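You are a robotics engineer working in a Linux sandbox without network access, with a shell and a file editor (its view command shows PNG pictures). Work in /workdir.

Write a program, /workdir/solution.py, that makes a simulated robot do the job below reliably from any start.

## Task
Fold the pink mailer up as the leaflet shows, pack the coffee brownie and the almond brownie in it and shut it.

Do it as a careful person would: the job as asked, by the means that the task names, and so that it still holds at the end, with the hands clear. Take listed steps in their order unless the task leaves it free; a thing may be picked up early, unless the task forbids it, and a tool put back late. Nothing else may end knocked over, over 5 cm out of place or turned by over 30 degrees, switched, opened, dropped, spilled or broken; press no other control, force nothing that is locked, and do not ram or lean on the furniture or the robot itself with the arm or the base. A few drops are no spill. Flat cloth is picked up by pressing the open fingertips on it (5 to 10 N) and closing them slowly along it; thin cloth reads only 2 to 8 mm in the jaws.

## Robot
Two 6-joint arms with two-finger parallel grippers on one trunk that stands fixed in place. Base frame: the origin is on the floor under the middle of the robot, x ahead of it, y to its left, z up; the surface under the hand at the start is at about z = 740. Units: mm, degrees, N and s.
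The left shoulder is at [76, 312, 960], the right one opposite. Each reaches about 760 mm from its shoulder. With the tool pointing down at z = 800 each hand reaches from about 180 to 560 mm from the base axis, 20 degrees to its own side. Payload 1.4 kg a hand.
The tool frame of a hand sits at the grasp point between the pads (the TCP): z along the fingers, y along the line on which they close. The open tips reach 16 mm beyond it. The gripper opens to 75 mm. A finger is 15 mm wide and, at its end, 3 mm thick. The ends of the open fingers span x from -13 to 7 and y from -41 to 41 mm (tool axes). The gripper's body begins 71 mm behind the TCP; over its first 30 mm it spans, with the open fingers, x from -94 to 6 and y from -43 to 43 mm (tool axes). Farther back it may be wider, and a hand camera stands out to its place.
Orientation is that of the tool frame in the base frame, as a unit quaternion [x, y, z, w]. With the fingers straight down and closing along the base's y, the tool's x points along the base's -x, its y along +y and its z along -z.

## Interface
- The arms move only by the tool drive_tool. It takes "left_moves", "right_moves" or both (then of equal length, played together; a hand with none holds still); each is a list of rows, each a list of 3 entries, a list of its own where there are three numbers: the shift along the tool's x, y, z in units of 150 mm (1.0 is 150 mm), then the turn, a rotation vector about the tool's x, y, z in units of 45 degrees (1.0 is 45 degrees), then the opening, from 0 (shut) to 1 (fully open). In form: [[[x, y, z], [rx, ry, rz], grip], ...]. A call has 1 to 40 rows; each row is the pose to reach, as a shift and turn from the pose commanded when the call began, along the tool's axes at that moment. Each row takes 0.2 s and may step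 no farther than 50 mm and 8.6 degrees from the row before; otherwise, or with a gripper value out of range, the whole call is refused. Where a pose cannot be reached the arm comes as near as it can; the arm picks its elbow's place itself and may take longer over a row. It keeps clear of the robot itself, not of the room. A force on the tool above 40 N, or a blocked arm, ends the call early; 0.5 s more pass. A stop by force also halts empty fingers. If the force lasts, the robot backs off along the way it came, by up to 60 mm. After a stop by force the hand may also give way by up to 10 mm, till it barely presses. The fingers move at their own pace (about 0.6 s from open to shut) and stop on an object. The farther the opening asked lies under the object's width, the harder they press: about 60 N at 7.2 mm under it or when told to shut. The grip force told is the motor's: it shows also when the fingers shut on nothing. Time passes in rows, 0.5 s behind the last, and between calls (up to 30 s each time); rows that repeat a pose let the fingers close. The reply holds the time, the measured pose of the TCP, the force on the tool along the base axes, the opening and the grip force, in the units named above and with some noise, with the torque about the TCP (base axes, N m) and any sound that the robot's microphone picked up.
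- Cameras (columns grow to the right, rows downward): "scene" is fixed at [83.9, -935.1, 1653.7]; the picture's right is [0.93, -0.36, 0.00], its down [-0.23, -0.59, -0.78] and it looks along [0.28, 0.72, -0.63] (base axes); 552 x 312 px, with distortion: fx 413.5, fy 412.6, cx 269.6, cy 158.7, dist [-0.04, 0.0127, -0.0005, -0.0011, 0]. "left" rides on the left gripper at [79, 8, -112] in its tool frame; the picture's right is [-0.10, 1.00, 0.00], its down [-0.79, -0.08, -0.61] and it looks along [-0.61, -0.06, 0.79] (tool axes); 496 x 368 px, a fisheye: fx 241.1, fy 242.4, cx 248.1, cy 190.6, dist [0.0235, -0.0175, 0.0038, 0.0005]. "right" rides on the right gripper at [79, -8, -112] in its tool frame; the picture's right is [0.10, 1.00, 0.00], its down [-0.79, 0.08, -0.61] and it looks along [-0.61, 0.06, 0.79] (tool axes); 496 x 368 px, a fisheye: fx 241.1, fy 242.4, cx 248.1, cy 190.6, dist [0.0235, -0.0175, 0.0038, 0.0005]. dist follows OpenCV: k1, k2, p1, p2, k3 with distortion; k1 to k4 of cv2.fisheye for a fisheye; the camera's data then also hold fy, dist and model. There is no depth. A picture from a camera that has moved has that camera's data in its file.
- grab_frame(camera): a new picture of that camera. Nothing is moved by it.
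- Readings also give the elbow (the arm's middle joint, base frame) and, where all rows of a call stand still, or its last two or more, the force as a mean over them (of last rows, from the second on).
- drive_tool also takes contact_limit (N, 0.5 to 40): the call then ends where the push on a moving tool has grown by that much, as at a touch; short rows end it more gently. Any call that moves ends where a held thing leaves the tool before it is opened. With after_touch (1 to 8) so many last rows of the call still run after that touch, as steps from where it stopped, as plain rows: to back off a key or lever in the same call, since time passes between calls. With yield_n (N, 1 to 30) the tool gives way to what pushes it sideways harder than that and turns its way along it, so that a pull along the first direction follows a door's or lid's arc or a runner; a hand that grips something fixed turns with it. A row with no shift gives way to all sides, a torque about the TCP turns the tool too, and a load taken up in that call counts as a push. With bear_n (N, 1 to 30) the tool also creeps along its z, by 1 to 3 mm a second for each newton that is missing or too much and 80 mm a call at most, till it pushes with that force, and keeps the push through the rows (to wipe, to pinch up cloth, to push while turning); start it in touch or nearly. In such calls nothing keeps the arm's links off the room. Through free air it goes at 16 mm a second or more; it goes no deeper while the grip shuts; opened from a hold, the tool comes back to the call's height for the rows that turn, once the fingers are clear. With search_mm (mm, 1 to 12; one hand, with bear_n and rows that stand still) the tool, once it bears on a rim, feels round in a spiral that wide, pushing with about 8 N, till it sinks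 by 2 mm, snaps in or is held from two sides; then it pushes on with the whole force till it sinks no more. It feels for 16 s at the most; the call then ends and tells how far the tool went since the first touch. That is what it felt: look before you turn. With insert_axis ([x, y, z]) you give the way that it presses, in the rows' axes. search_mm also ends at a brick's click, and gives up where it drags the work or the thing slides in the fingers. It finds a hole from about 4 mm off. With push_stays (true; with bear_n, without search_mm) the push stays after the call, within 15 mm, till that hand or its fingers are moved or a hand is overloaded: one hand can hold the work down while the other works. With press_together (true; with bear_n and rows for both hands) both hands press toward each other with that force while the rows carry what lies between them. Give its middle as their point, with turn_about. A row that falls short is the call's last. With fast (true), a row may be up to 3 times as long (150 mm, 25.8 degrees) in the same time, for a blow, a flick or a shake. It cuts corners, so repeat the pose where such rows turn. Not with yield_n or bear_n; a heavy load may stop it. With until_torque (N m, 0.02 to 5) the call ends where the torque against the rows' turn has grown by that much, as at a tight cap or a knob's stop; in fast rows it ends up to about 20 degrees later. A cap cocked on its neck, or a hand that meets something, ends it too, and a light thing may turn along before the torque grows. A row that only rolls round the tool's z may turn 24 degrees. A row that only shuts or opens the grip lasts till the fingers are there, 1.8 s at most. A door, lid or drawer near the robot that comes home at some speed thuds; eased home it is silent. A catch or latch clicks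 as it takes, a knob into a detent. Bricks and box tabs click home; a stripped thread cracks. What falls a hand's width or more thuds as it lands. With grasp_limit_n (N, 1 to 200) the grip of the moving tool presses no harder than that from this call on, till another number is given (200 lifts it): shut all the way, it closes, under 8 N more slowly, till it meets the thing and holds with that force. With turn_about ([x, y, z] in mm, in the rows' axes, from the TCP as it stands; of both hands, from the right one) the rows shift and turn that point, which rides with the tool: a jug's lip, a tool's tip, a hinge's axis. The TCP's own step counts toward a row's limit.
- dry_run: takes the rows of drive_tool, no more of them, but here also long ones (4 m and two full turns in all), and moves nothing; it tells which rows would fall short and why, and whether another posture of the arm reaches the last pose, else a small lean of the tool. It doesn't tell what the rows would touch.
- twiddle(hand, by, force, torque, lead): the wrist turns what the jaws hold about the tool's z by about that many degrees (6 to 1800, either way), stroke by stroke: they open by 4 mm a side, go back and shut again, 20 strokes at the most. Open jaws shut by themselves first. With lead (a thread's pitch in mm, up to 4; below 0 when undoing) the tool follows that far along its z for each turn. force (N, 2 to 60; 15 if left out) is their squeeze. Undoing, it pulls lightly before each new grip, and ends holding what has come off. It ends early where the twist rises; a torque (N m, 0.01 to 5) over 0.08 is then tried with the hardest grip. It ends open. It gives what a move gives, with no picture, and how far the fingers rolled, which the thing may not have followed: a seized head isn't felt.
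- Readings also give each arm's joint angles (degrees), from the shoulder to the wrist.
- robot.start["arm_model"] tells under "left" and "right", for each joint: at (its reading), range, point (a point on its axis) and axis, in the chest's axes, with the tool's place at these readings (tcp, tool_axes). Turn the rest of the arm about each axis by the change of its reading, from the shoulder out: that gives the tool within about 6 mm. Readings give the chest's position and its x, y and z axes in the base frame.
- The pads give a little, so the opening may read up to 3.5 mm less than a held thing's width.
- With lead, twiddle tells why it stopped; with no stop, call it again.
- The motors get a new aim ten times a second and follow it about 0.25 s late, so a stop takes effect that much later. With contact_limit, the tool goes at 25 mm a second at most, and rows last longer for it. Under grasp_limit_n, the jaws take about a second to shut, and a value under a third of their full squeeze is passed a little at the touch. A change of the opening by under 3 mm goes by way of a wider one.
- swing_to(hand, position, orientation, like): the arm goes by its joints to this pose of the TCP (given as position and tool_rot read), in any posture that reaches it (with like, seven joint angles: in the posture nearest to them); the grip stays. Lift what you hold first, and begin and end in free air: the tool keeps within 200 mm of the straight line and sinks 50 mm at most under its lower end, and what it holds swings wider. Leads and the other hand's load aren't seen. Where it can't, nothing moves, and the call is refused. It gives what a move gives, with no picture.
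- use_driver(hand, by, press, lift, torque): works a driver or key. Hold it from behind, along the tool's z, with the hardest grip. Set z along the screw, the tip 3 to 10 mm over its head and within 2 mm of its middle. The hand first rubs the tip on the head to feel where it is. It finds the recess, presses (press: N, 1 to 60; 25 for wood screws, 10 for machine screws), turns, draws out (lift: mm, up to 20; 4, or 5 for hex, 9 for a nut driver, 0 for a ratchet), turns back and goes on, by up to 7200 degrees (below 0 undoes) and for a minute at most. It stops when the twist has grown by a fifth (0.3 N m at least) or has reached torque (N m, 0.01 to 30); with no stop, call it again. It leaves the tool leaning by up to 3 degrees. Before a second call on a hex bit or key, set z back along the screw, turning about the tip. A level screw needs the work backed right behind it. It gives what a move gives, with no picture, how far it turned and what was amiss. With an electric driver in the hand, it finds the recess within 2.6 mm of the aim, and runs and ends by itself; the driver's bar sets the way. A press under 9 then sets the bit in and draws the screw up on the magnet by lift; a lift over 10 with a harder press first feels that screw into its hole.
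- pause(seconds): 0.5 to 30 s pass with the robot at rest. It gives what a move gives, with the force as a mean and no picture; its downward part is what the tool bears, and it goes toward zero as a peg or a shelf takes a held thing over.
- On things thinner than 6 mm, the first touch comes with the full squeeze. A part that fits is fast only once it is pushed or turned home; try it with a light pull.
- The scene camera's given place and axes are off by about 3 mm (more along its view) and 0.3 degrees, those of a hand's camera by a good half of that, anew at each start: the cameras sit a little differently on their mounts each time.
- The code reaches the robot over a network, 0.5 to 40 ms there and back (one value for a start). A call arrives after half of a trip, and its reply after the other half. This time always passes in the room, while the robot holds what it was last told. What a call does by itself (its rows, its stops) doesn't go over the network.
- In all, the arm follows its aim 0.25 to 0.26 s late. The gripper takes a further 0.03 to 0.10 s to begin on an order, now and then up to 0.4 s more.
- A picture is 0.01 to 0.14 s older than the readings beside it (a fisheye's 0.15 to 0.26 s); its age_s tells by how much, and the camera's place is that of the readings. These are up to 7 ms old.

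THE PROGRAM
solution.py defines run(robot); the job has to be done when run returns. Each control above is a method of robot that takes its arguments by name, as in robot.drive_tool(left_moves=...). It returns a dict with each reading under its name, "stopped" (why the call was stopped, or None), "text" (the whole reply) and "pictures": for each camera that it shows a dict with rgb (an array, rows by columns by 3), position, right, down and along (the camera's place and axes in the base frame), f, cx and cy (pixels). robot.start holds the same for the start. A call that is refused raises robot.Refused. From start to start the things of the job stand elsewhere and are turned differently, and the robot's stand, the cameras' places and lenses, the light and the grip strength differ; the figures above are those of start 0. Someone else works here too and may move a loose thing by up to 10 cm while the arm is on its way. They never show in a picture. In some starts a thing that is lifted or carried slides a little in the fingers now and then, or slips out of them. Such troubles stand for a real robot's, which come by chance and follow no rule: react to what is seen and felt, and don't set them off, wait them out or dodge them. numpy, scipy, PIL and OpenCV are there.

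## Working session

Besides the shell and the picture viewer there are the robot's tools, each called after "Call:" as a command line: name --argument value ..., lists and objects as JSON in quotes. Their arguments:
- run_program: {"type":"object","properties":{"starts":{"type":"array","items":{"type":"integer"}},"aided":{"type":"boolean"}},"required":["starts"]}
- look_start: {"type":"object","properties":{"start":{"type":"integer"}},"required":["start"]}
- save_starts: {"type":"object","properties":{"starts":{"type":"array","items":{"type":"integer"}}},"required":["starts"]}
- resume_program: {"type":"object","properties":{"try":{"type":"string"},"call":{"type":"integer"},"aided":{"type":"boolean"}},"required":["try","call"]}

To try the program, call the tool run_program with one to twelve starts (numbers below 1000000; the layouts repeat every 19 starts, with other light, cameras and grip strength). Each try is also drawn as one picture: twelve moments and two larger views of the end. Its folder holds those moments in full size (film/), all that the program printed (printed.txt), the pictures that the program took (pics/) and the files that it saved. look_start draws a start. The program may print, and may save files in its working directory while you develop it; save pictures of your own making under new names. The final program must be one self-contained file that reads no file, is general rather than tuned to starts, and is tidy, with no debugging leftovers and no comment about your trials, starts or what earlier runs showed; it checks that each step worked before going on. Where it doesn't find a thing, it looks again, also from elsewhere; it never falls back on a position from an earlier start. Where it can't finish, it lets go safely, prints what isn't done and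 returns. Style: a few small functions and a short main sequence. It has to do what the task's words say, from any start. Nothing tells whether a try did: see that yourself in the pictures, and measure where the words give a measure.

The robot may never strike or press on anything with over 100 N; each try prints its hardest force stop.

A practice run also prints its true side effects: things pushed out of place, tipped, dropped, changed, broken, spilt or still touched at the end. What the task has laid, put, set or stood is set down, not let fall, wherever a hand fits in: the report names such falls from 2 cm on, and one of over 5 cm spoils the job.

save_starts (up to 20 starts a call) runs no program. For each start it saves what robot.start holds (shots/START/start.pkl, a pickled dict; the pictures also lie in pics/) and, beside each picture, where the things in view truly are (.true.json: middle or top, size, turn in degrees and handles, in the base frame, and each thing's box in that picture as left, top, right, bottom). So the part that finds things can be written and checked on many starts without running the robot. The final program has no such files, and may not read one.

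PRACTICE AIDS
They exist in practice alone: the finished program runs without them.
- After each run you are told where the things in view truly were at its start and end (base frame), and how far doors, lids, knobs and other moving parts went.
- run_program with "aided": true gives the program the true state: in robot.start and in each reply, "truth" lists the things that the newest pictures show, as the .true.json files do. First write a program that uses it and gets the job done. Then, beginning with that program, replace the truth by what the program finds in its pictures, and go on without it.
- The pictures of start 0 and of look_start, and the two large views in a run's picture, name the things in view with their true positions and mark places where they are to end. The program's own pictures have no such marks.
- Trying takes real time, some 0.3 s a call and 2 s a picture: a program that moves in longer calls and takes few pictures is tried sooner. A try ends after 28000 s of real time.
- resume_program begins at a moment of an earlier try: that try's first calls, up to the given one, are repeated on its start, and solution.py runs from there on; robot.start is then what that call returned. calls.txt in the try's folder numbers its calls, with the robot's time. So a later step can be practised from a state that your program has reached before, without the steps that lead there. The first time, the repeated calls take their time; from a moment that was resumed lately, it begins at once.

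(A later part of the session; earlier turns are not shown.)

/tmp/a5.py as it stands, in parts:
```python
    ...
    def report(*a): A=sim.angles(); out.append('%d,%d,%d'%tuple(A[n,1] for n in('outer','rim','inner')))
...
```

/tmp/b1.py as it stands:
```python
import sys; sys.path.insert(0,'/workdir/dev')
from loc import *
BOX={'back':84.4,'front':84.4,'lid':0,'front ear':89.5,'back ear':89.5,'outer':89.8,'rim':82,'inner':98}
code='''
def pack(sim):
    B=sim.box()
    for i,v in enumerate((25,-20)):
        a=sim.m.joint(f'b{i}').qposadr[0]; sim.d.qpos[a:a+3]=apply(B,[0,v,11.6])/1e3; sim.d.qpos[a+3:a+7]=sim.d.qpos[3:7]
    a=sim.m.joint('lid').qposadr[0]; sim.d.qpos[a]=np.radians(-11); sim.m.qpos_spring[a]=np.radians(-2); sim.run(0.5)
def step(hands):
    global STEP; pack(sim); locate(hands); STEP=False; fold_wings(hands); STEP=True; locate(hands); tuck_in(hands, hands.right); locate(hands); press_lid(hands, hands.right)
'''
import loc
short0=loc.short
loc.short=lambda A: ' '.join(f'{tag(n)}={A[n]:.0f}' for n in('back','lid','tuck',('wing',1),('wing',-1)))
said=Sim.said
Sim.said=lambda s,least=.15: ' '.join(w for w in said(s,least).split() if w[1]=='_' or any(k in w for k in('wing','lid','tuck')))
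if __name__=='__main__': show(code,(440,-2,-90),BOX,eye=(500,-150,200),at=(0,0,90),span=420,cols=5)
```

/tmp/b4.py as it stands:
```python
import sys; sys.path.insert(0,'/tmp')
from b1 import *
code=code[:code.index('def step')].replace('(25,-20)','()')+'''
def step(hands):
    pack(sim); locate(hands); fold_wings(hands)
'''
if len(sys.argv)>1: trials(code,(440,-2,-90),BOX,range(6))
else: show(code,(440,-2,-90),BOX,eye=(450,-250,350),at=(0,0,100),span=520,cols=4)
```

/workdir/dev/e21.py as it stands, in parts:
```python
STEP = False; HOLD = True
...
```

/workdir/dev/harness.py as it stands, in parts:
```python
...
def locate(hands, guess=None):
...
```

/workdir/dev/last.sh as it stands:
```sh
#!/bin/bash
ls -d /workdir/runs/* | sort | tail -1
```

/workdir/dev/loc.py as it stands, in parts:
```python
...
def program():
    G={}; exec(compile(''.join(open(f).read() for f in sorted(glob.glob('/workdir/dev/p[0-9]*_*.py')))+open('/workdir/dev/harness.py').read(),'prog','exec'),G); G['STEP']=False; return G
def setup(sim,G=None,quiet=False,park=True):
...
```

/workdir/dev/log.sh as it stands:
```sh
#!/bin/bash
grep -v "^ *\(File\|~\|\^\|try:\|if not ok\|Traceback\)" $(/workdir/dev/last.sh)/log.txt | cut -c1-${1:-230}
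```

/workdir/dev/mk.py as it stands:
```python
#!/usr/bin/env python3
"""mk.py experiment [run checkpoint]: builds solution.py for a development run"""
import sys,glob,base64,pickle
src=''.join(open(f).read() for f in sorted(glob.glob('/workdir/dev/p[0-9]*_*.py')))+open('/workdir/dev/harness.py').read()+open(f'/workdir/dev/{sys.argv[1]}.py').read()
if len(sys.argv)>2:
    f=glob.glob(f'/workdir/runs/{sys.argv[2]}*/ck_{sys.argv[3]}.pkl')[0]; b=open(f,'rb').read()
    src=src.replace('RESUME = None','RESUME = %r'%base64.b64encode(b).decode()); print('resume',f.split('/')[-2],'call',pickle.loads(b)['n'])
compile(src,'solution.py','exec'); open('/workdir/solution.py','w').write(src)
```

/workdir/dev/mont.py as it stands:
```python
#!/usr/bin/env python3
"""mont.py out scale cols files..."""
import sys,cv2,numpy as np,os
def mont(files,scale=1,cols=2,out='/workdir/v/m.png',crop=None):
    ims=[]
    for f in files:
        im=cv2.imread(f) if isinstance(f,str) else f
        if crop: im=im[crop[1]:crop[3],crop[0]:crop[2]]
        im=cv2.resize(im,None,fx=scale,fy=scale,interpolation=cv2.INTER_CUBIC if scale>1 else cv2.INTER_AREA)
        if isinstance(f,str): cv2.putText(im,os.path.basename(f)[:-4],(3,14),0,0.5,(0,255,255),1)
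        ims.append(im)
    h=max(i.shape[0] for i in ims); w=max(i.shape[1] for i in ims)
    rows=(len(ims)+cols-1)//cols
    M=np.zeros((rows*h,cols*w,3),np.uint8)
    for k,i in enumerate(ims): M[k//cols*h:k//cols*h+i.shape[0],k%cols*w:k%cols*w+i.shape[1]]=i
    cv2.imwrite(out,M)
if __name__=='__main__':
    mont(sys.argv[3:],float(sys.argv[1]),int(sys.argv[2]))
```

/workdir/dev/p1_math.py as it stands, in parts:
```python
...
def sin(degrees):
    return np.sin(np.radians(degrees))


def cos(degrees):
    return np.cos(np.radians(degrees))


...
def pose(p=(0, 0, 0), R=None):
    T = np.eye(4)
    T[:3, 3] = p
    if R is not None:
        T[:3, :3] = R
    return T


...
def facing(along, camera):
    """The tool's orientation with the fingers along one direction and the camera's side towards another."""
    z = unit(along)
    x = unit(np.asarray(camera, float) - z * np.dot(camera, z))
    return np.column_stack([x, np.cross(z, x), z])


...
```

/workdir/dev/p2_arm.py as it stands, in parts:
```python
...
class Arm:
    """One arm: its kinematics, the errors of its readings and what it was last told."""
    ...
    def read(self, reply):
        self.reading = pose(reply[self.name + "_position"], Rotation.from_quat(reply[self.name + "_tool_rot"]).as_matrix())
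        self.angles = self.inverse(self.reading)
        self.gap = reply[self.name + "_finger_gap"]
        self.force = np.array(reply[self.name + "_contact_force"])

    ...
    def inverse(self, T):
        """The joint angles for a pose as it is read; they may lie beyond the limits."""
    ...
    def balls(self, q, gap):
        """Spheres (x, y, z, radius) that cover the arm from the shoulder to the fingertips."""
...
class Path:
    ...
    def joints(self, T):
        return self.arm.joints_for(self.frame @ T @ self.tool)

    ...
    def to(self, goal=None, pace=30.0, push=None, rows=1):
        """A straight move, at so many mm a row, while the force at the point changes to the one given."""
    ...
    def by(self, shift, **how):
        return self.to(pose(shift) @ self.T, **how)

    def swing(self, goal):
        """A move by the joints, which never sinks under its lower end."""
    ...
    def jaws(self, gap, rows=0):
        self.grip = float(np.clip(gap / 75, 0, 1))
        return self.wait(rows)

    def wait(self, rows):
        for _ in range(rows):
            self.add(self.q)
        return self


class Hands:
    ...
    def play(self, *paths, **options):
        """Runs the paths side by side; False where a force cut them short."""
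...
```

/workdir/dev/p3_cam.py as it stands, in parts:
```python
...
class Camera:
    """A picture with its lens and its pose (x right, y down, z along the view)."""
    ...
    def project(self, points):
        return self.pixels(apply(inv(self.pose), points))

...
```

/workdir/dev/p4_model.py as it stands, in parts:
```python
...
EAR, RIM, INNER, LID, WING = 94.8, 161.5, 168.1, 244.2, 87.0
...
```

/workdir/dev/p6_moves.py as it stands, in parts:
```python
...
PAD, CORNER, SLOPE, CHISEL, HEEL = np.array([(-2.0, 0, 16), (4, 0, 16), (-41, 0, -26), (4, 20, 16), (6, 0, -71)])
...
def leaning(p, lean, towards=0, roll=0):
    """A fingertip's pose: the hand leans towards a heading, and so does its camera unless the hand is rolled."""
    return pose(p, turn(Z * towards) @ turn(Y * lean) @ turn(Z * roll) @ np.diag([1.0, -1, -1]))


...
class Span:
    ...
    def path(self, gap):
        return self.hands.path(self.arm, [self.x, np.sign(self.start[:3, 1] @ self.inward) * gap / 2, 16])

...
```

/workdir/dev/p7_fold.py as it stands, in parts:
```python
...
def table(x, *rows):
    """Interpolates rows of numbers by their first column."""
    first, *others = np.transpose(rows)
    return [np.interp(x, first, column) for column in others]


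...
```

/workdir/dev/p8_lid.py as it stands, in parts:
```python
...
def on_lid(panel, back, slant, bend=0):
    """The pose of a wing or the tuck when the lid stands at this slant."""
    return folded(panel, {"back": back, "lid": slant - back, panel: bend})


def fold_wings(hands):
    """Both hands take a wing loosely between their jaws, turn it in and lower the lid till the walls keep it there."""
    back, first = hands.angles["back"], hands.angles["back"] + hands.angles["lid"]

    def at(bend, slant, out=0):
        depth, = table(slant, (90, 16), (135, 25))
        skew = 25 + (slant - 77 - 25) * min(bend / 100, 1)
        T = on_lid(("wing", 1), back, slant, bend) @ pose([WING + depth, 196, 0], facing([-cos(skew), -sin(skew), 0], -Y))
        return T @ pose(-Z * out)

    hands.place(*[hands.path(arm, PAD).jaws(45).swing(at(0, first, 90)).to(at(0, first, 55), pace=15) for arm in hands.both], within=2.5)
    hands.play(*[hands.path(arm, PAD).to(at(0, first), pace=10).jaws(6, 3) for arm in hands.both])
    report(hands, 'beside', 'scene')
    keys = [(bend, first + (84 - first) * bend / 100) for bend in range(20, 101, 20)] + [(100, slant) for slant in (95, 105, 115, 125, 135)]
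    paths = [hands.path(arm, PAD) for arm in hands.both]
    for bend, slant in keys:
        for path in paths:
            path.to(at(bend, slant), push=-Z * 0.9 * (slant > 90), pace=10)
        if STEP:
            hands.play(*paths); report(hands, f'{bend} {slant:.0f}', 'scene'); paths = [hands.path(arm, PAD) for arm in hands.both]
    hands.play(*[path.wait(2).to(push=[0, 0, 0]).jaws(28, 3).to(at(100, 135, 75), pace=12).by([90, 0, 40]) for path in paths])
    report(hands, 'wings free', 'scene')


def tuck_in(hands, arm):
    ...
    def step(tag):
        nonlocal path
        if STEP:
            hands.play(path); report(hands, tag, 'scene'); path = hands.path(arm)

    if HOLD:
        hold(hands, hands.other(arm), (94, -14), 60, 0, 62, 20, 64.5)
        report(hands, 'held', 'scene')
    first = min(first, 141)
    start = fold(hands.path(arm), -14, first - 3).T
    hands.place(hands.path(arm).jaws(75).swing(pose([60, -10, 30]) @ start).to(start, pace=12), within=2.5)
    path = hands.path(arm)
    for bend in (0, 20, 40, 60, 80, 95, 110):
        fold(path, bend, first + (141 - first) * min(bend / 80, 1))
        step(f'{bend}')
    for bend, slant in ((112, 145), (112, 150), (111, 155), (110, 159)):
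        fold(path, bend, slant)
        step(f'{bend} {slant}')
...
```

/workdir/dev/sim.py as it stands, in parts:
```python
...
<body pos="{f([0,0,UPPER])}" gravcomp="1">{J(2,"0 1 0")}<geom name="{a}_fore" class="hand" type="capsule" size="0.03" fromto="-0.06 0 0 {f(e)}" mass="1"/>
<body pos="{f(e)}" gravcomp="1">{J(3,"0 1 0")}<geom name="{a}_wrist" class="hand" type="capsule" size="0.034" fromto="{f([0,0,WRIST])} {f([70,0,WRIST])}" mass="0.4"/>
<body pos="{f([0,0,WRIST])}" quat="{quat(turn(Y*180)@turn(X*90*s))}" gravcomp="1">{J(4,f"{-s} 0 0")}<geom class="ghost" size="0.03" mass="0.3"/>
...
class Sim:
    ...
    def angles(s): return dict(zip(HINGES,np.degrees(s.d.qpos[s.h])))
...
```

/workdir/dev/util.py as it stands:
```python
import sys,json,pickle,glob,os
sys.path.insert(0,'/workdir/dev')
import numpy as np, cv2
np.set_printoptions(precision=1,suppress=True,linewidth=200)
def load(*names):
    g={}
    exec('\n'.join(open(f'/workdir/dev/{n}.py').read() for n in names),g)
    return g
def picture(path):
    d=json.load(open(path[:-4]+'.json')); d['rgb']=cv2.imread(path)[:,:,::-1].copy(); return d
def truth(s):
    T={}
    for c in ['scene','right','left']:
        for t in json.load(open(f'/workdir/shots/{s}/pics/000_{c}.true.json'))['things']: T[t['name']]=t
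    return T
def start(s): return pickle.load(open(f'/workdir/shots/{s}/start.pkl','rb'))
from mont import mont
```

```bash
cd /workdir; python3 - <<'E'
s=open('dev/p8_lid.py').read()
s=s.replace(".jaws(45).swing(at(0, first, 90)).to(at(0, first, 55), pace=15)",".jaws(66).swing(at(20, first, 90)).to(at(20, first, 55), pace=15)").replace(".to(at(0, first), pace=10).jaws(6, 3)",".to(at(20, first), pace=10).jaws(6, 4)").replace("for bend in range(20, 101, 20)]","for bend in range(40, 101, 20)]")
open('dev/p8_lid.py','w').write(s)
E
python3 /tmp/b4.py | cut -c1-300
```

```text
beside: back=85 lid=-4 tuck=-0 Rwing=16 Lwing=16 || r_finger+0>Rwing:0.5@99,74,140 r_finger+1>Rwing:0.4@117,73,166 r_finger-2>Rwing:1.0@140,66,143 l_finger+2>Lwing:1.2@-140,66,143 l_finger-1>Lwing:1.0@-116,74,166
40 78: back=85 lid=-5 tuck=-0 Rwing=35 Lwing=35 || r_finger+0>Rwing:1.7@97,71,139 r_finger-2>Rwing:1.8@132,49,143 l_finger+2>Lwing:1.7@-133,50,143 l_finger-0>Lwing:1.6@-96,71,139
60 80: back=85 lid=-1 tuck=-1 Rwing=56 Lwing=55 || r_finger+0>Rwing:1.9@93,63,139 r_finger-2>Rwing:2.1@119,30,142 l_finger+2>Lwing:2.0@-120,31,142 l_finger-0>Lwing:1.8@-92,65,139
80 82: back=85 lid=2 tuck=-1 Rwing=76 Lwing=75 || r_finger+0>Rwing:2.0@89,57,139 r_finger-2>Rwing:2.5@102,17,140 l_finger+2>Lwing:2.4@-103,17,140 l_finger-0>Lwing:1.9@-88,59,139
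100 84: back=85 lid=5 tuck=-2 Rwing=97 Lwing=96 || r_finger+0>Rwing:2.1@84,51,129 r_finger-2>Rwing:2.9@82,12,158 l_finger+2>Lwing:2.7@-83,12,158 l_finger-0>Lwing:1.9@-84,53,128
100 95: back=85 lid=9 tuck=-2 Rwing=96 Lwing=95 || r_finger+0>Rwing:1.6@84,47,136 r_finger-2>Rwing:2.3@82,5,154 l_finger+2>Lwing:2.2@-83,5,154 l_finger-0>Lwing:1.5@-84,49,136
100 105: back=85 lid=14 tuck=-2 Rwing=96 Lwing=95 || r_finger+0>Rwing:2.2@84,39,131 r_finger-1>Rwing:1.5@83,1,128 r_finger-2>Rwing:1.4@83,1,128 l_finger+2>Lwing:2.8@-84,1,128 l_finger-0>Lwing:2.1@-84,41,131
100 115: back=85 lid=19 tuck=-2 Rwing=95 Lwing=94 || r_finger+0>Rwing:2.4@84,32,125 r_finger-1>Rwing:2.9@83,-5,121 l_finger+2>Lwing:2.9@-84,-5,121 l_finger-0>Lwing:2.2@-84,34,124
100 125: back=86 lid=28 tuck=-2 Rwing=95 Lwing=93 | l off[-3 -1 -2] g6 | r off[ 4  0 -1] g6 || r_finger+0>Rwing:2.2@84,24,113 r_finger-1>Rwing:3.0@84,-13,109 l_finger+2>Lwing:2.9@-85,-13,109 l_finger-0>Lwing:2.2@-84,26,113
100 135: back=86 lid=35 tuck=-2 Rwing=93 Lwing=92 | l off[-4 -1 -2] g6 | r off[ 4 -1 -2] g6 || r_finger+2>Rwing:2.8@84,-13,136 r_finger-1>Rwing:3.1@86,-17,95 l_finger+1>Lwing:3.8@-86,-17,95 l_finger-2>Lwing:3.7@-84,-12,137
  #16 STOPPED stopped: the force on the tool passed its limit at 40 N
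wings free: back=86 lid=19 tuck=-2 Rwing=82 Lwing=81 | l off[0 0 0] g28 | r off[0 0 0] g28 || r_finger-0>Rwing:1.1@97,-1,108 l_finger+0>Lwing:1.1@-97,-1,108
back=86 lid=19 tuck=-2 Rwing=82 Lwing=81 | moved -0,-74,0 LOCKLOCK STOP t22 told-2 | r_finger>Rwing:4 l_finger>Lwing:5 r_wrist>trunk:46
```

```bash
cd /workdir; python3 - <<'E'
s=open('dev/p8_lid.py').read()
s=s.replace('''        depth, = table(slant, (90, 16), (135, 25))
        skew = 25 + (slant - 77 - 25) * min(bend / 100, 1)
''','''        depth, skew = table(slant, (74, 16, 32), (84, 16, 40), (115, 20, 44), (138, 24, 58))
''').replace("[WING + depth, 196, 0]","[WING + depth, 190, 0]").replace("(95, 105, 115, 125, 135)]","(95, 105, 115, 125, 132, 138)]").replace("push=-Z * 0.9 * (slant > 90)","push=np.array([0, 0.3, -1.5]) * (slant > 90)")
s=s.replace(".to(at(100, 135, 75), pace=12).by([90, 0, 40])",".to(at(100, 138, 50), pace=12).swing(leaning([220, -60, 150], 45, -30))")
open('dev/p8_lid.py','w').write(s)
E
python3 /tmp/b4.py | cut -c1-300
```

```text
beside: back=85 lid=-6 tuck=-0 Rwing=15 Lwing=15 || r_finger+1>Rwing:0.9@111,79,168 r_finger-2>Rwing:1.0@140,70,147 l_finger+2>Lwing:0.8@-140,70,147 l_finger-1>Lwing:0.7@-110,79,168
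40 78: back=85 lid=-6 tuck=-0 Rwing=35 Lwing=35 || r_finger+0>Rwing:0.4@96,71,131 r_finger+1>Rwing:1.5@106,72,169 r_finger-2>Rwing:2.2@133,53,151 l_finger+2>Lwing:1.7@-133,53,151 l_finger-0>Lwing:1.5@-95,72,130
60 80: back=85 lid=-3 tuck=-1 Rwing=55 Lwing=55 || r_finger+0>Rwing:1.6@93,65,131 r_finger-2>Rwing:2.1@119,35,153 l_finger+2>Lwing:2.1@-119,35,154 l_finger-0>Lwing:1.6@-92,66,130
80 82: back=85 lid=-3 tuck=-1 Rwing=76 Lwing=75 || r_finger+0>Rwing:1.8@89,62,131 r_finger-2>Rwing:2.5@102,27,159 l_finger+2>Lwing:2.4@-102,28,165 l_finger-0>Lwing:1.7@-89,64,130
100 84: back=85 lid=-2 tuck=-2 Rwing=96 Lwing=95 || r_finger+0>Rwing:2.2@84,61,130 r_finger-2>Rwing:2.8@83,23,164 l_finger+2>Lwing:2.7@-84,23,164 l_finger-0>Lwing:2.1@-84,62,130
100 95: back=85 lid=10 tuck=-2 Rwing=96 Lwing=95 || r_finger+0>Rwing:1.9@84,45,125 r_finger-2>Rwing:2.5@83,3,152 l_finger+2>Lwing:2.3@-84,3,152 l_finger-0>Lwing:1.8@-84,47,125
100 105: back=85 lid=21 tuck=-2 Rwing=96 Lwing=95 || r_finger+0>Rwing:1.8@84,33,119 r_finger-2>Rwing:2.2@83,-12,139 l_finger+2>Lwing:2.2@-84,-13,139 l_finger-0>Lwing:1.8@-84,35,119
100 115: back=85 lid=31 tuck=-2 Rwing=96 Lwing=95 | l off[-3 -4 -8] g6 | r off[ 3 -4 -9] g6 || r_finger+0>Rwing:2.0@84,23,111 r_finger-2>Rwing:2.6@83,-25,124 l_finger+2>Lwing:2.1@-84,-25,124 l_finger-0>Lwing:1.7@-84,25,111
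100 125: back=86 lid=38 tuck=-2 Rwing=95 Lwing=94 | l off[-3 -4 -8] g6 | r off[ 4 -4 -9] g6 || r_finger+0>Rwing:1.9@84,16,101 r_finger-2>Rwing:2.3@84,-33,111 l_finger+2>Lwing:2.2@-85,-33,111 l_finger-0>Lwing:1.8@-84,17,102
100 132: back=86 lid=43 tuck=-3 Rwing=94 Lwing=93 | l off[-3 -4 -8] g6 | r off[ 4 -4 -9] g6 || r_finger+0>Rwing:1.9@84,11,93 r_finger-2>Rwing:2.4@84,-38,101 l_finger+2>Lwing:2.3@-85,-38,101 l_finger-0>Lwing:1.8@-84,12,94
100 138: back=87 lid=47 tuck=-4 Rwing=94 Lwing=93 | l off[-3 -2 -7] g6 | r off[ 4 -2 -7] g6 || r_finger+0>Rwing:1.9@84,8,88 r_finger-2>Rwing:2.4@85,-41,94 l_finger+2>Lwing:2.4@-86,-41,94 l_finger-0>Lwing:2.0@-84,8,88
wings free: back=86 lid=31 tuck=-1 Rwing=85 Lwing=86 || Rinner>Rwing:2.1@91,30,65 Linner>Lwing:2.5@-90,33,64
back=86 lid=31 tuck=-1 Rwing=85 Lwing=86 | moved 119,132,-85 LOCKLOCK  t26 told-14 | r_finger>Rwing:29 l_finger>Lwing:29 l_body>tuck:2 r_body>tuck:2
```

View /workdir/v/m.png

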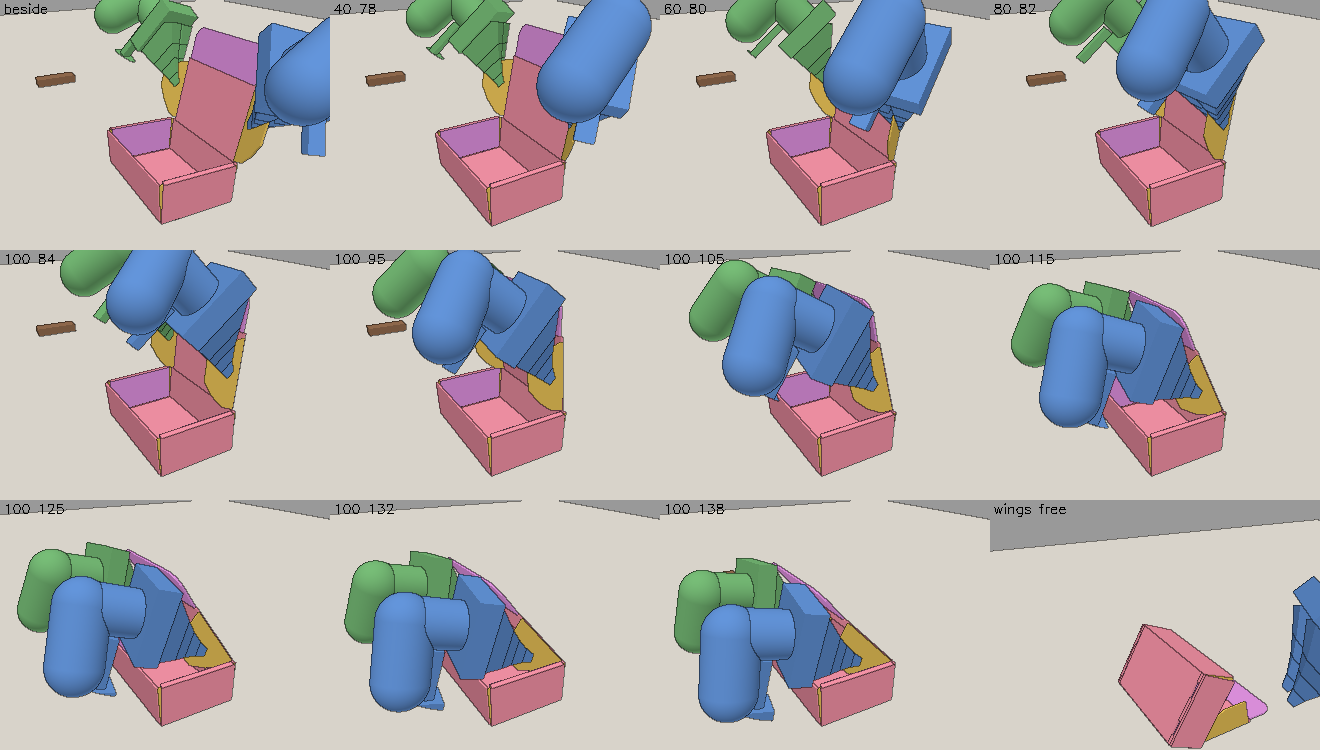

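```bash
cd /workdir; python3 - <<'E'
s=open('dev/p8_lid.py').read()
s=s.replace(".jaws(28, 3).to(at(100, 138, 50), pace=12).swing(leaning([220, -60, 150], 45, -30))",".jaws(30, 2).to(at(86, 138), pace=8).to(at(86, 138, 75), pace=14)\n                 .to(leaning([220, -75, 130], 50, -35))")
open('dev/p8_lid.py','w').write(s)
E
python3 /tmp/b4.py t; sed -i "s/.replace('(25,-20)','()')//" /tmp/b4.py; python3 /tmp/b4.py t
```

```text
0: back=86 lid=45 tuck=-4 Rwing=88 Lwing=88 | moved 0,-4,0 LOCKLOCK  t21 told-6 trunk35 | r_finger>Rwing:5 l_finger>Lwing:4 l_body>tuck:2 l_wrist>trunk:13 r_wrist>trunk:13
1: back=90 lid=40 tuck=-3 Rwing=88 Lwing=88 | moved -2,-5,1 LOCKLOCK  t21 limit0 told-7 trunk30 | l_finger>Lwing:5 r_finger>Rwing:5 l_wrist>trunk:28 r_wrist>trunk:26
2: back=85 lid=39 tuck=-4 Rwing=87 Lwing=87 | moved 1,-2,-1 LOCKLOCK STOP t19 told-6 trunk33 | r_finger>Rwing:4 l_finger>Lwing:5 l_body>tuck:3 l_wrist>trunk:117 r_wrist>trunk:97
3: back=85 lid=42 tuck=-2 Rwing=87 Lwing=87 | moved 0,-8,1 LOCKLOCK STOP t20 told-6 trunk32 | r_finger>Rwing:8 l_finger>Lwing:6 l_body>tuck:1 l_wrist>trunk:21 r_wrist>trunk:80
4: back=90 lid=41 tuck=-2 Rwing=88 Lwing=88 | moved -1,-3,1 LOCKLOCK  t21 told-5 | r_finger>Rwing:4 l_finger>Lwing:4 r_body>tuck:2 l_wrist>trunk:10
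5: back=86 lid=45 tuck=-1 Rwing=88 Lwing=88 | moved 2,-2,1 LOCKLOCK  t22 told-5 | l_finger>Lwing:6 r_finger>Rwing:4 l_body>tuck:3 l_wrist>trunk:9 r_wrist>trunk:11
0: back=87 lid=44 tuck=-4 Rwing=88 Lwing=88 | moved -0,-7,0 LOCKLOCK  t21 told-6 trunk35 | r_finger>Rwing:5 l_finger>Lwing:5 l_body>tuck:3 r_body>tuck:6 l_wrist>trunk:13 r_wrist>trunk:13
1: back=90 lid=41 tuck=-5 Rwing=88 Lwing=88 | moved -1,-7,1 LOCKLOCK  t21 limit0 told-7 trunk30 | r_finger>Rwing:11 l_finger>Lwing:4 l_wrist>trunk:28 r_wrist>trunk:26
2: back=85 lid=41 tuck=-4 Rwing=87 Lwing=87 | moved -1,-6,-0 LOCKLOCK STOP t19 told-6 trunk33 | l_finger>Lwing:7 r_finger>Rwing:7 l_body>tuck:2 l_wrist>trunk:20 r_wrist>trunk:97
3: back=85 lid=42 tuck=-1 Rwing=87 Lwing=88 | moved 1,-9,1 LOCKLOCK STOP t20 told-6 trunk32 | r_finger>Rwing:5 l_finger>Lwing:4 r_body>tuck:4 l_wrist>trunk:21 r_wrist>trunk:80
4: back=88 lid=43 tuck=-2 Rwing=88 Lwing=88 | moved -1,-5,1 LOCKLOCK  t21 told-5 | r_finger>Rwing:4 l_finger>Lwing:4 r_body>tuck:3 l_wrist>trunk:10
5: back=86 lid=45 tuck=-2 Rwing=88 Lwing=88 | moved 1,-8,1 LOCKLOCK  t22 told-5 | l_finger>Lwing:4 r_finger>Rwing:9 l_body>tuck:2 r_body>tuck:3 l_wrist>trunk:9 r_wrist>trunk:11
```

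```bash
cd /workdir; cat dev/a_balls.py | head -30; cat dev/pics.py; ls runs/037_start17/pics | head -30
```

```text
from util import *
globals().update(load('p1_math','p2_arm','p3_cam','p4_model'))
out=[]
for s in (5,17):
    st=start(s); c=Camera(st['pictures']['scene']); im=cv2.resize(c.rgb[:,:,::-1],None,fx=2.6,fy=2.6,interpolation=cv2.INTER_CUBIC)
    for h in('left','right'):
        a=Arm(st,h); Bs=a.balls(a.q,75)
        for b,p in zip(Bs,c.project(Bs[:,:3])):
            cv2.circle(im,tuple(((p+.5)*2.6).astype(int)),int(2.6*b[3]*c.focal[0]/np.linalg.norm(b[:3]-c.pose[:3,3])),(0,255,0),1)
    for z in (893,):
        P=c.project(np.array([(x,y,z) for x,y in[(-100,-400),(130,-400),(130,400),(-100,400)]],float)); cv2.polylines(im,[((P+.5)*2.6).astype(np.int32)],True,(0,0,255))
    out.append(im[:,:800] if s==5 else im[:,636:])
cv2.imwrite('v/m.png',np.hstack(out))
#!/usr/bin/env python3
"""pics.py run scale cols n1 n2 ... [crop=l,t,r,b]: montage of the program's pictures by call number"""
import sys; sys.path.insert(0,'/workdir/dev')
from util import *
S=pickle.load(open(glob.glob(f'/workdir/runs/{sys.argv[1]}*/shots.pkl')[0],'rb')); crop=None; ims=[]
for a in sys.argv[4:]:
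    if a.startswith('crop='): crop=list(map(int,a[5:].split(',')))
for a in sys.argv[4:]:
    if a.isdigit():
        s=min(S,key=lambda s:abs(s['n']-int(a))); im=s['pic']['rgb'][:,:,::-1].copy()
        if crop and s['cam']=='scene': im=im[crop[1]:crop[3],crop[0]:crop[2]].copy()
        cv2.putText(im,str(s['n']),(3,12),0,0.4,(0,255,255),1); ims.append(im)
mont(ims,float(sys.argv[2]),int(sys.argv[3]))
314_scene.json
314_scene.png
315_scene.json
315_scene.png
320_scene.json
320_scene.png
322_scene.json
322_scene.png
324_scene.json
324_scene.png
326_scene.json
326_scene.png
328_scene.json
328_scene.png
330_scene.json
330_scene.png
332_scene.json
332_scene.png
334_scene.json
334_scene.png
336_scene.json
336_scene.png
338_scene.json
338_scene.png
340_scene.json
340_scene.png
342_scene.json
342_scene.png
344_scene.json
344_scene.png
```

```bash
cd /workdir; cat > dev/balls.py <<'E'
"""balls.py run n1 n2..: overlays the sphere model on the program's scene pictures"""
import sys; sys.path.insert(0,'/workdir/dev')
from util import *
globals().update(load('p1_math','p2_arm','p3_cam','p4_model'))
f=glob.glob(f'/workdir/runs/{sys.argv[1]}*/shots.pkl')[0]; S=pickle.load(open(f,'rb')); st=start(int(f.split('start')[-1].split('/')[0])%19); out=[]
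for n in sys.argv[2:]:
    s=min([s for s in S if s['cam']=='scene'],key=lambda s:abs(s['n']-int(n))); c=Camera(s['pic']); k=2.8; im=cv2.resize(c.rgb[:,:,::-1],None,fx=k,fy=k,interpolation=cv2.INTER_CUBIC); raw=im.copy()
    for h in('left','right'):
        a=Arm(st,h); T,g=s['tools'][h]; Bs=a.balls(a.inverse(T),g)[:20]
        for b,p in zip(Bs,c.project(Bs[:,:3])): cv2.circle(im,tuple(((p+.5)*k).astype(int)),int(k*b[3]*c.focal[0]/np.linalg.norm(b[:3]-c.pose[:3,3])),(0,255,0),1)
    m=((c.project(np.array([380,0,880.]))+.5)*k).astype(int); l=np.clip(m[0]-380,0,im.shape[1]-760); out.append(im[:700,l:l+760])
cv2.imwrite('/workdir/v/m.png',np.hstack(out))
E
python3 dev/balls.py 037 262 281
```

```text
(no output)
```

View /workdir/v/m.png

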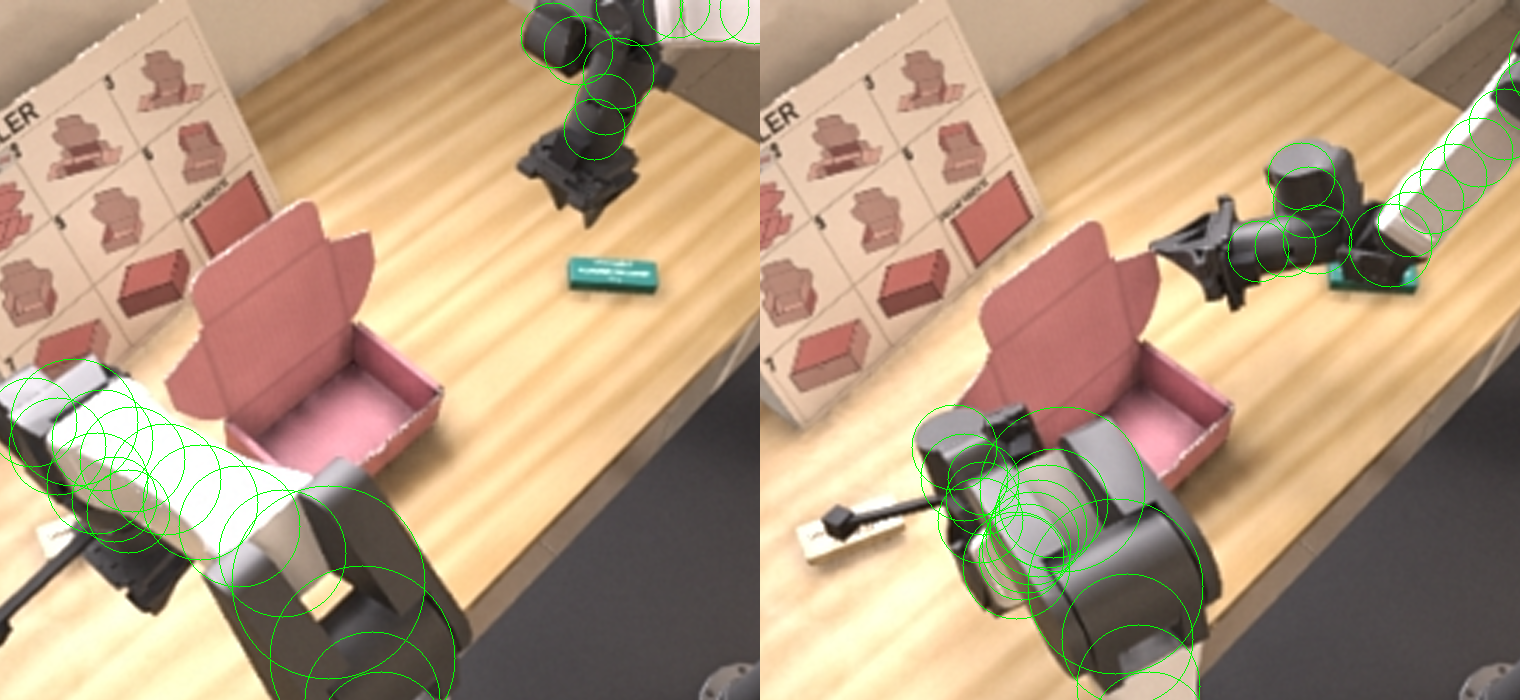

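```bash
cd /workdir; sed -i 's/{f(\[0,0,WRIST\])} {f(\[70,0,WRIST\])}/{f([0,0,WRIST])} {f([-70,0,WRIST])}/' dev/sim.py; cat > /tmp/c1.py <<'E'
import sys; sys.path.insert(0,'/workdir/dev')
from loc import *
G=program()
globals().update({k:G[k] for k in 'on_lid table WING leaning spot CORNER PAD facing'.split()})
sim=Sim((440,-2,-90),{}); G,hands=setup(sim,G,True,False)
for bend,slant,skew,out in ((90,84,40,0),(100,84,40,0),(100,110,44,0),(100,138,58,0),(95,138,58,0),(86,138,58,75)):
    T=on_lid(("wing", 1), 85, slant, bend) @ pose([WING + 18, 190, 0], facing([-cos(skew), -sin(skew), 0], -Y))@pose(-Z*out)
    a,b=[h.balls(hands.path(h,PAD).joints(T),6) for h in hands.both]; D=np.linalg.norm(a[:,None,:3]-b[None,:,:3],axis=2)-a[:,None,3]-b[None,:,3]; i=np.unravel_index(D.argmin(),D.shape)
    print(bend,slant,D.min().round(),i,a[i[0]].round(),hands.path(hands.right,PAD).joints(T).round())
E
python3 /tmp/c1.py
```

```text
90 84 44.0 (np.int64(17), np.int64(17)) [ 448.   54. 1079.   34.] [ 32.  24. 106.  10. 112.  24.]
100 84 -10.0 (np.int64(17), np.int64(17)) [ 452.   27. 1074.   34.] [ 34.  27. 100.  18. 120.  35.]
100 110 7.0 (np.int64(17), np.int64(17)) [ 352.   35. 1034.   34.] [ 42.  22. 130. -28. 134.  30.]
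100 138 47.0 (np.int64(35), np.int64(38)) [355.  38. 865.  17.] [ 46.  36. 143. -73. 141.  20.]
95 138 57.0 (np.int64(35), np.int64(38)) [352.  44. 862.  17.] [ 46.  36. 144. -76. 137.  15.]
86 138 74.0 (np.int64(23), np.int64(26)) [288.  52. 944.  17.] [ 55.  28. 159. -80. 142.  10.]
```

```bash
cd /workdir; python3 - <<'E'
import re
s=open('dev/p8_lid.py').read()
s=re.sub(r"    keys = \[\(bend, first.*\n","    keys = ((40, 78), (60, 80), (80, 83), (88, 92), (94, 104), (99, 114), (100, 124), (100, 132), (100, 140))\n",s)
s=s.replace("at(86, 138","at(86, 140").replace("(138, 24, 58)","(140, 24, 58)")
s=s.replace('''    first = min(first, 141)
''','''    locate(hands); first = min(hands.angles["back"] + hands.angles["lid"], 141)
''')
open('dev/p8_lid.py','w').write(s)
E
python3 /tmp/b4.py t;  python3 dev/mk.py e21 036 box
```

```text
0: back=87 lid=47 tuck=-3 Rwing=89 Lwing=88 | moved 0,-7,0 LOCKLOCK  t21 limit0 told22 trunk20 | r_finger>Rwing:4 l_finger>Lwing:4 l_body>tuck:3
1: back=90 lid=44 tuck=-5 Rwing=88 Lwing=88 | moved -1,-7,1 LOCKLOCK  t21 limit0 told21 trunk17 | r_finger>Rwing:4 l_finger>Lwing:4 r_body>tuck:2
2: back=85 lid=41 tuck=-3 Rwing=87 Lwing=87 | moved -1,-7,-0 LOCKLOCK  t21 limit0 told22 trunk16 | l_finger>Lwing:4 r_finger>Rwing:11 r_body>tuck:2 l_body>tuck:3
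3: back=85 lid=40 tuck=-0 Rwing=87 Lwing=87 | moved 1,-9,1 LOCKLOCK  t21 limit0 told22 trunk25 | r_finger>Rwing:6 l_finger>Lwing:5 r_body>tuck:2
4: back=89 lid=45 tuck=-2 Rwing=88 Lwing=88 | moved -0,-6,1 LOCKLOCK  t21 limit0 told24 trunk21 | r_finger>Rwing:5 l_finger>Lwing:5 l_body>tuck:4
5: back=87 lid=46 tuck=-2 Rwing=88 Lwing=88 | moved 0,-8,1 LOCKLOCK  t22 limit0 told23 trunk26 | l_finger>Lwing:4 r_finger>Rwing:5 l_body>tuck:3
resume 036_start17 call 261
```

Call:
resume_program --try "036_start17" --call 261 --aided true

```text
start 17: the program ran to its end; ended at 550 s after 28 calls; force stops 0; side effects: none; picture: runs/038_start17/film.png
truly, at the start (base frame, mm): pink mailer middle [384.0, -31.0, 741.0], turned -90.0 degrees; coffee brownie middle [540.0, 257.0, 750.0], turned 69.0 degrees; pink mailer inside top [388.0, -31.0, 743.0], turned -90.0 degrees; almond brownie middle [364.0, -406.0, 750.0], turned -140.0 degrees; pink mailer right front ear middle [293.0, -154.0, 741.0], turned to -0.0 degrees (shut 90.0, open 0.0); pink mailer right outer wall middle [385.0, -161.0, 741.0], turned to 0.0 degrees (shut 90.0, open 0.0); pink mailer right wall top middle [385.0, -196.0, 741.0], turned to 0.0 degrees (shut 90.0, open 0.0); pink mailer right inner wall middle [385.0, -231.0, 741.0], turned to 0.0 degrees (shut 90.0, open 0.0); pink mailer front wall middle [291.0, -32.0, 741.0], turned to 0.0 degrees (shut 90.0, open 0.0); pink mailer right back ear middle [476.0, -153.0, 741.0], turned to 0.0 degrees (shut 90.0, open 0.0); pink mailer back wall middle [477.0, -31.0, 741.0], turned to -0.0 degrees (shut 90.0, open 0.0); pink mailer left front ear middle [291.0, 90.0, 741.0], turned to -0.0 degrees (shut 90.0, open 0.0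); pink mailer left outer wall middle [383.0, 99.0, 741.0], turned to 0.0 degrees (shut 90.0, open 0.0); pink mailer right lid wing middle [570.0, -141.0, 741.0], turned to 0.0 degrees (shut 90.0, open 0.0); pink mailer left inner wall middle [382.0, 168.0, 741.0], turned to 0.0 degrees (shut 90.0, open 0.0); pink mailer lid middle [568.0, -30.0, 741.0], turned to -0.0 degrees (shut 90.0, open 0.0)
truly, at the end (base frame, mm): pink mailer middle [421.0, -4.0, 741.0], turned -91.0 degrees; coffee brownie middle [540.0, 257.0, 750.0], turned 69.0 degrees; pink mailer inside top [425.0, -4.0, 743.0], turned -91.0 degrees; almond brownie middle [364.0, -406.0, 750.0], turned -140.0 degrees; pink mailer right lid wing middle [445.0, -106.0, 858.0], turned to 51.6 degrees (shut 90.0, open 0.0); pink mailer left lid wing middle [448.0, 98.0, 858.0], turned to 50.6 degrees (shut 90.0, open 0.0); pink mailer right wall top middle [420.0, -99.0, 805.0], turned to 84.6 degrees (shut 90.0, open 0.0); pink mailer left wall top middle [422.0, 91.0, 805.0], turned to 88.7 degrees (shut 90.0, open 0.0); pink mailer right front ear middle [383.0, -99.0, 774.0], turned to 89.5 degrees (shut 90.0, open 0.0); pink mailer right outer wall middle [420.0, -103.0, 773.0], turned to 89.6 degrees (shut 90.0, open 0.0); pink mailer left outer wall middle [422.0, 95.0, 773.0], turned to 89.6 degrees (shut 90.0, open 0.0); pink mailer right inner wall middle [420.0, -95.0, 774.0], turned to 94.7 degrees (shut 90.0, open 0.0); pink mailer left inner wall middle [422.0, 87.0, 774.0], turned to 90.6 degrees (shut 90.0, open 0.0); pink mailer tuck flap middle [439.0, -4.0, 946.0], turned to -1.0 degrees (shut 90.0, open 0.0); pink mailer lid middle [464.0, -5.0, 862.0], turned to 15.4 degrees (shut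 90.0, open 0.0); pink mailer front wall middle [357.0, -3.0, 773.0], turned to 84.5 degrees (shut 90.0, open 0.0)
truly, parts that move: pink mailer right front ear turns from 90 (shut) to 0 (open) degrees: -0 at the start, -0 to 89.5 on the way, 89.5 at the end; pink mailer right outer wall turns from 90 (shut) to 0 (open) degrees: 0 at the start, 0 to 89.6 on the way, 89.6 at the end; pink mailer right wall top turns from 90 (shut) to 0 (open) degrees: 0 at the start, 0 to 85.4 on the way, 84.6 at the end; pink mailer right inner wall turns from 90 (shut) to 0 (open) degrees: 0 at the start, 0 to 94.7 on the way, 94.7 at the end; pink mailer front wall turns from 90 (shut) to 0 (open) degrees: 0 at the start, 0 to 84.6 on the way, 84.5 at the end; pink mailer right back ear turns from 90 (shut) to 0 (open) degrees: 0 at the start, 0 to 0 on the way, 0 at the end; pink mailer back wall turns from 90 (shut) to 0 (open) degrees: -0 at the start, -0 to 91.2 on the way, 91.2 at the end; pink mailer left front ear turns from 90 (shut) to 0 (open) degrees: -0 at the start, -0 to 89.5 on the way, 89.5 at the end
```

```bash
cd /workdir; dev/log.sh 200
```

```text
  located 444.4 -4.3 -91.1 F=85 Lfe=90 Liw=90 Low=90 Lwt=90 Lid=-11 Rfe=90 Riw=94 Row=90 Rwt=85 box=444,-4,-91,0
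#268 beside: B=85 Llw=14 Lid=-9 RLw=14 box=438,-5,-91,2 | l tip(-105,76,120) off(-1,-5,-8) F(0,0,1) g5/2N | r tip(103,78,123) off(1,-3,-5) F(0,0,1) g6/2N
#270 40 78: Llw=33 RLw=34 box=434,-6,-91,0 | l tip(-101,63,120) off(-2,-8,-9) F(0,1,1) g6/3N | r tip(102,65,124) off(3,-6,-5) F(-1,1,0) g6/2N
#272 60 80: Llw=53 RLw=54 | l tip(-98,59,121) off(-3,-7,-9) F(0,0,1) g6/2N | r tip(98,61,125) off(3,-5,-5) F(-1,1,0) g6/2N
#274 80 83: Llw=73 RLw=74 box=438,-5,-90,2 | l tip(-93,56,126) off(-4,-5,-4) F(0,1,0) g5/2N | r tip(93,58,129) off(3,-2,-1) F(-1,1,-1) g6/2N
#276 88 92: Llw=81 Lid=2 RLw=81 box=432,-5,-91,0 | l tip(-91,41,117) off(-3,-7,-10) F(0,0,0) g5/1N | r tip(91,42,122) off(4,-6,-6) F(-1,2,-2) g6/2N
#278 94 104: Llw=86 Lid=13 RLw=87 box=429,-5,-90,0 | l tip(-90,24,109) off(-4,-10,-13) F(0,2,-1) g5/1N | r tip(89,26,114) off(4,-8,-8) F(-1,3,-2) g6/2N
#280 99 114: B=88 Llw=90 Lid=19 RLw=92 | l tip(-88,15,104) off(-4,-8,-11) F(0,3,-1) g5/2N | r tip(87,17,109) off(4,-6,-6) F(-1,3,-2) g6/2N
#282 100 124: B=91 Lid=22 | l tip(-87,5,95) off(-4,-8,-10) F(1,4,-2) g6/3N | r tip(87,8,99) off(4,-6,-6) F(-1,4,-2) g6/2N
#284 100 132: Lid=28 | l tip(-87,1,90) off(-4,-6,-7) F(1,4,-2) g6/3N | r tip(87,3,92) off(4,-4,-4) F(-1,3,-2) g6/2N
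#286 100 140: Lid=35 box=427,-5,-90,0 | l tip(-87,-4,82) off(-4,-6,-5) F(1,6,-3) g6/4N | r tip(87,-3,83) off(4,-5,-3) F(-1,5,-3) g6/2N
#288 wings free: Llw=51 Lid=15 RLw=52 box=421,-4,-91,0 | l tip(-222,-74,132) off(-3,1,3) F(2,2,-3) g30/0N | r tip(219,-70,132) off(1,5,2) F(0,-1,0) g30/0N
  located 421.0 -4.0 -90.7 
== checkpoint wings call 289 t=549.7
wall 53 sim 549.7
```

```bash
cd /workdir; python3 - <<'E'
import re
s=open('dev/p8_lid.py').read()
s=re.sub(r"    keys = \(\(40, 78.*\n","    keys = ((40, 78), (60, 80), (80, 83), (90, 92), (96, 104), (102, 114), (103, 126), (103, 138), (103, 148))\n",s)
s=s.replace("(140, 24, 58)","(148, 20, 68)").replace("np.array([0, 0.3, -1.5])","np.array([0, 0.9, -1.5])")
s=s.replace("if STEP:\n            hands.play(*paths)","if STEP and slant in (83, 114, 148):\n            hands.play(*paths)")
a=s.index("    hands.play(*[path.wait(2).to(push"); b=s.index("    report(hands, 'wings free'")
s=s[:a]+'''    hands.play(*[path.wait(2).to(push=[0, 0, 0]).jaws(30, 2).to(at(88, 148), pace=8).wait(2) for path in paths])
    report(hands, 'open', 'scene')
    hands.play(*[hands.path(arm, PAD).to(at(88, 148, 80), pace=14) for arm in hands.both])
    report(hands, 'out', 'scene')
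    hands.play(*[hands.path(arm, PAD).to(leaning([220, -75, 130], 50, -35)) for arm in hands.both])
'''+s[b:]
open('dev/p8_lid.py','w').write(s)
E
python3 /tmp/b4.py t;  python3 dev/mk.py e21 036 box
```

```text
0: back=86 lid=49 tuck=-4 Rwing=89 Lwing=88 | moved 0,-7,0 LOCKLOCK  t22 told3 trunk25 | r_finger>Rwing:6 l_finger>Lwing:6 l_body>tuck:2
1: back=89 lid=47 tuck=-6 Rwing=88 Lwing=88 | moved 0,-7,1 LOCKLOCK  t22 limit0 told1 trunk22 | r_finger>Rwing:5 l_finger>Lwing:6 l_body>tuck:2
2: back=85 lid=43 tuck=-5 Rwing=88 Lwing=88 | moved -1,-6,-0 LOCKLOCK  t22 limit0 told2 trunk24 | l_finger>Lwing:6 r_finger>Rwing:5 r_body>tuck:2
3: back=85 lid=42 tuck=-1 Rwing=87 Lwing=88 | moved 2,-8,1 LOCKLOCK  t22 limit0 told3 trunk27 | r_finger>Rwing:13 l_finger>Lwing:9 r_body>tuck:2
4: back=88 lid=47 tuck=-3 Rwing=88 Lwing=88 | moved 0,-6,1 LOCKLOCK  t22 told4 trunk28 | r_finger>Rwing:5 l_finger>Lwing:7 l_body>tuck:1
5: back=86 lid=48 tuck=-4 Rwing=88 Lwing=88 | moved 0,-6,1 LOCKLOCK  t23 told4 trunk32 | l_finger>Lwing:8 r_finger>Rwing:6 l_body>tuck:2
resume 036_start17 call 261
```

```bash
cd /workdir; python3 - <<'E'
import re
s=open('dev/p8_lid.py').read()
s=re.sub(r"    keys = \(\(40, 78.*\n","    keys = ((40, 78), (60, 80), (80, 83), (88, 92), (94, 104), (99, 114), (101, 124), (101, 134), (101, 144))\n",s)
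s=s.replace("(148, 20, 68)","(144, 24, 60)").replace("148","144").replace("[0, 0.9, -1.5]","[0, 0.8, -1.5]").replace("at(88, 144, 80), pace=14)","at(80, 138, 80), pace=14)")
open('dev/p8_lid.py','w').write(s)
E
python3 /tmp/b4.py t;  python3 dev/mk.py e21 036 box
```

```text
0: back=87 lid=45 tuck=-4 Rwing=88 Lwing=88 | moved -0,-9,0 LOCKLOCK  t22 limit0 told20 trunk20 | r_finger>Rwing:4 l_finger>Lwing:4 l_body>tuck:3 r_body>tuck:3 l_cam>table:14 r_cam>table:27
1: back=90 lid=41 tuck=-5 Rwing=88 Lwing=88 | moved -1,-10,1 LOCKLOCK  t22 limit0 told19 trunk14 | r_finger>Rwing:5 l_finger>Lwing:4 r_body>tuck:2 l_cam>table:21 r_cam>table:26
2: back=85 lid=43 tuck=-5 Rwing=88 Lwing=88 | moved -1,-9,-0 LOCKLOCK  t22 limit0 told20 trunk17 | l_finger>Lwing:5 r_finger>Rwing:3 r_body>tuck:3 l_cam>table:14 r_cam>table:22
3: back=85 lid=40 tuck=-1 Rwing=87 Lwing=87 | moved 0,-10,1 LOCKLOCK  t22 limit0 told20 trunk18 | r_finger>Rwing:5 l_finger>Lwing:6 r_body>tuck:4 r_cam>table:28 l_cam>table:9
4: back=90 lid=43 tuck=-3 Rwing=88 Lwing=88 | moved 0,-6,1 LOCKLOCK  t22 limit0 told22 trunk23 | r_finger>Rwing:6 l_finger>Lwing:5 l_body>tuck:4 l_cam>table:20 r_cam>table:18
5: back=86 lid=47 tuck=-3 Rwing=88 Lwing=88 | moved 0,-9,1 LOCKLOCK  t23 limit0 told21 trunk22 | l_finger>Lwing:6 r_finger>Rwing:5 l_body>tuck:2 r_body>tuck:2 l_cam>table:14 r_cam>table:20
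resume 036_start17 call 261
```

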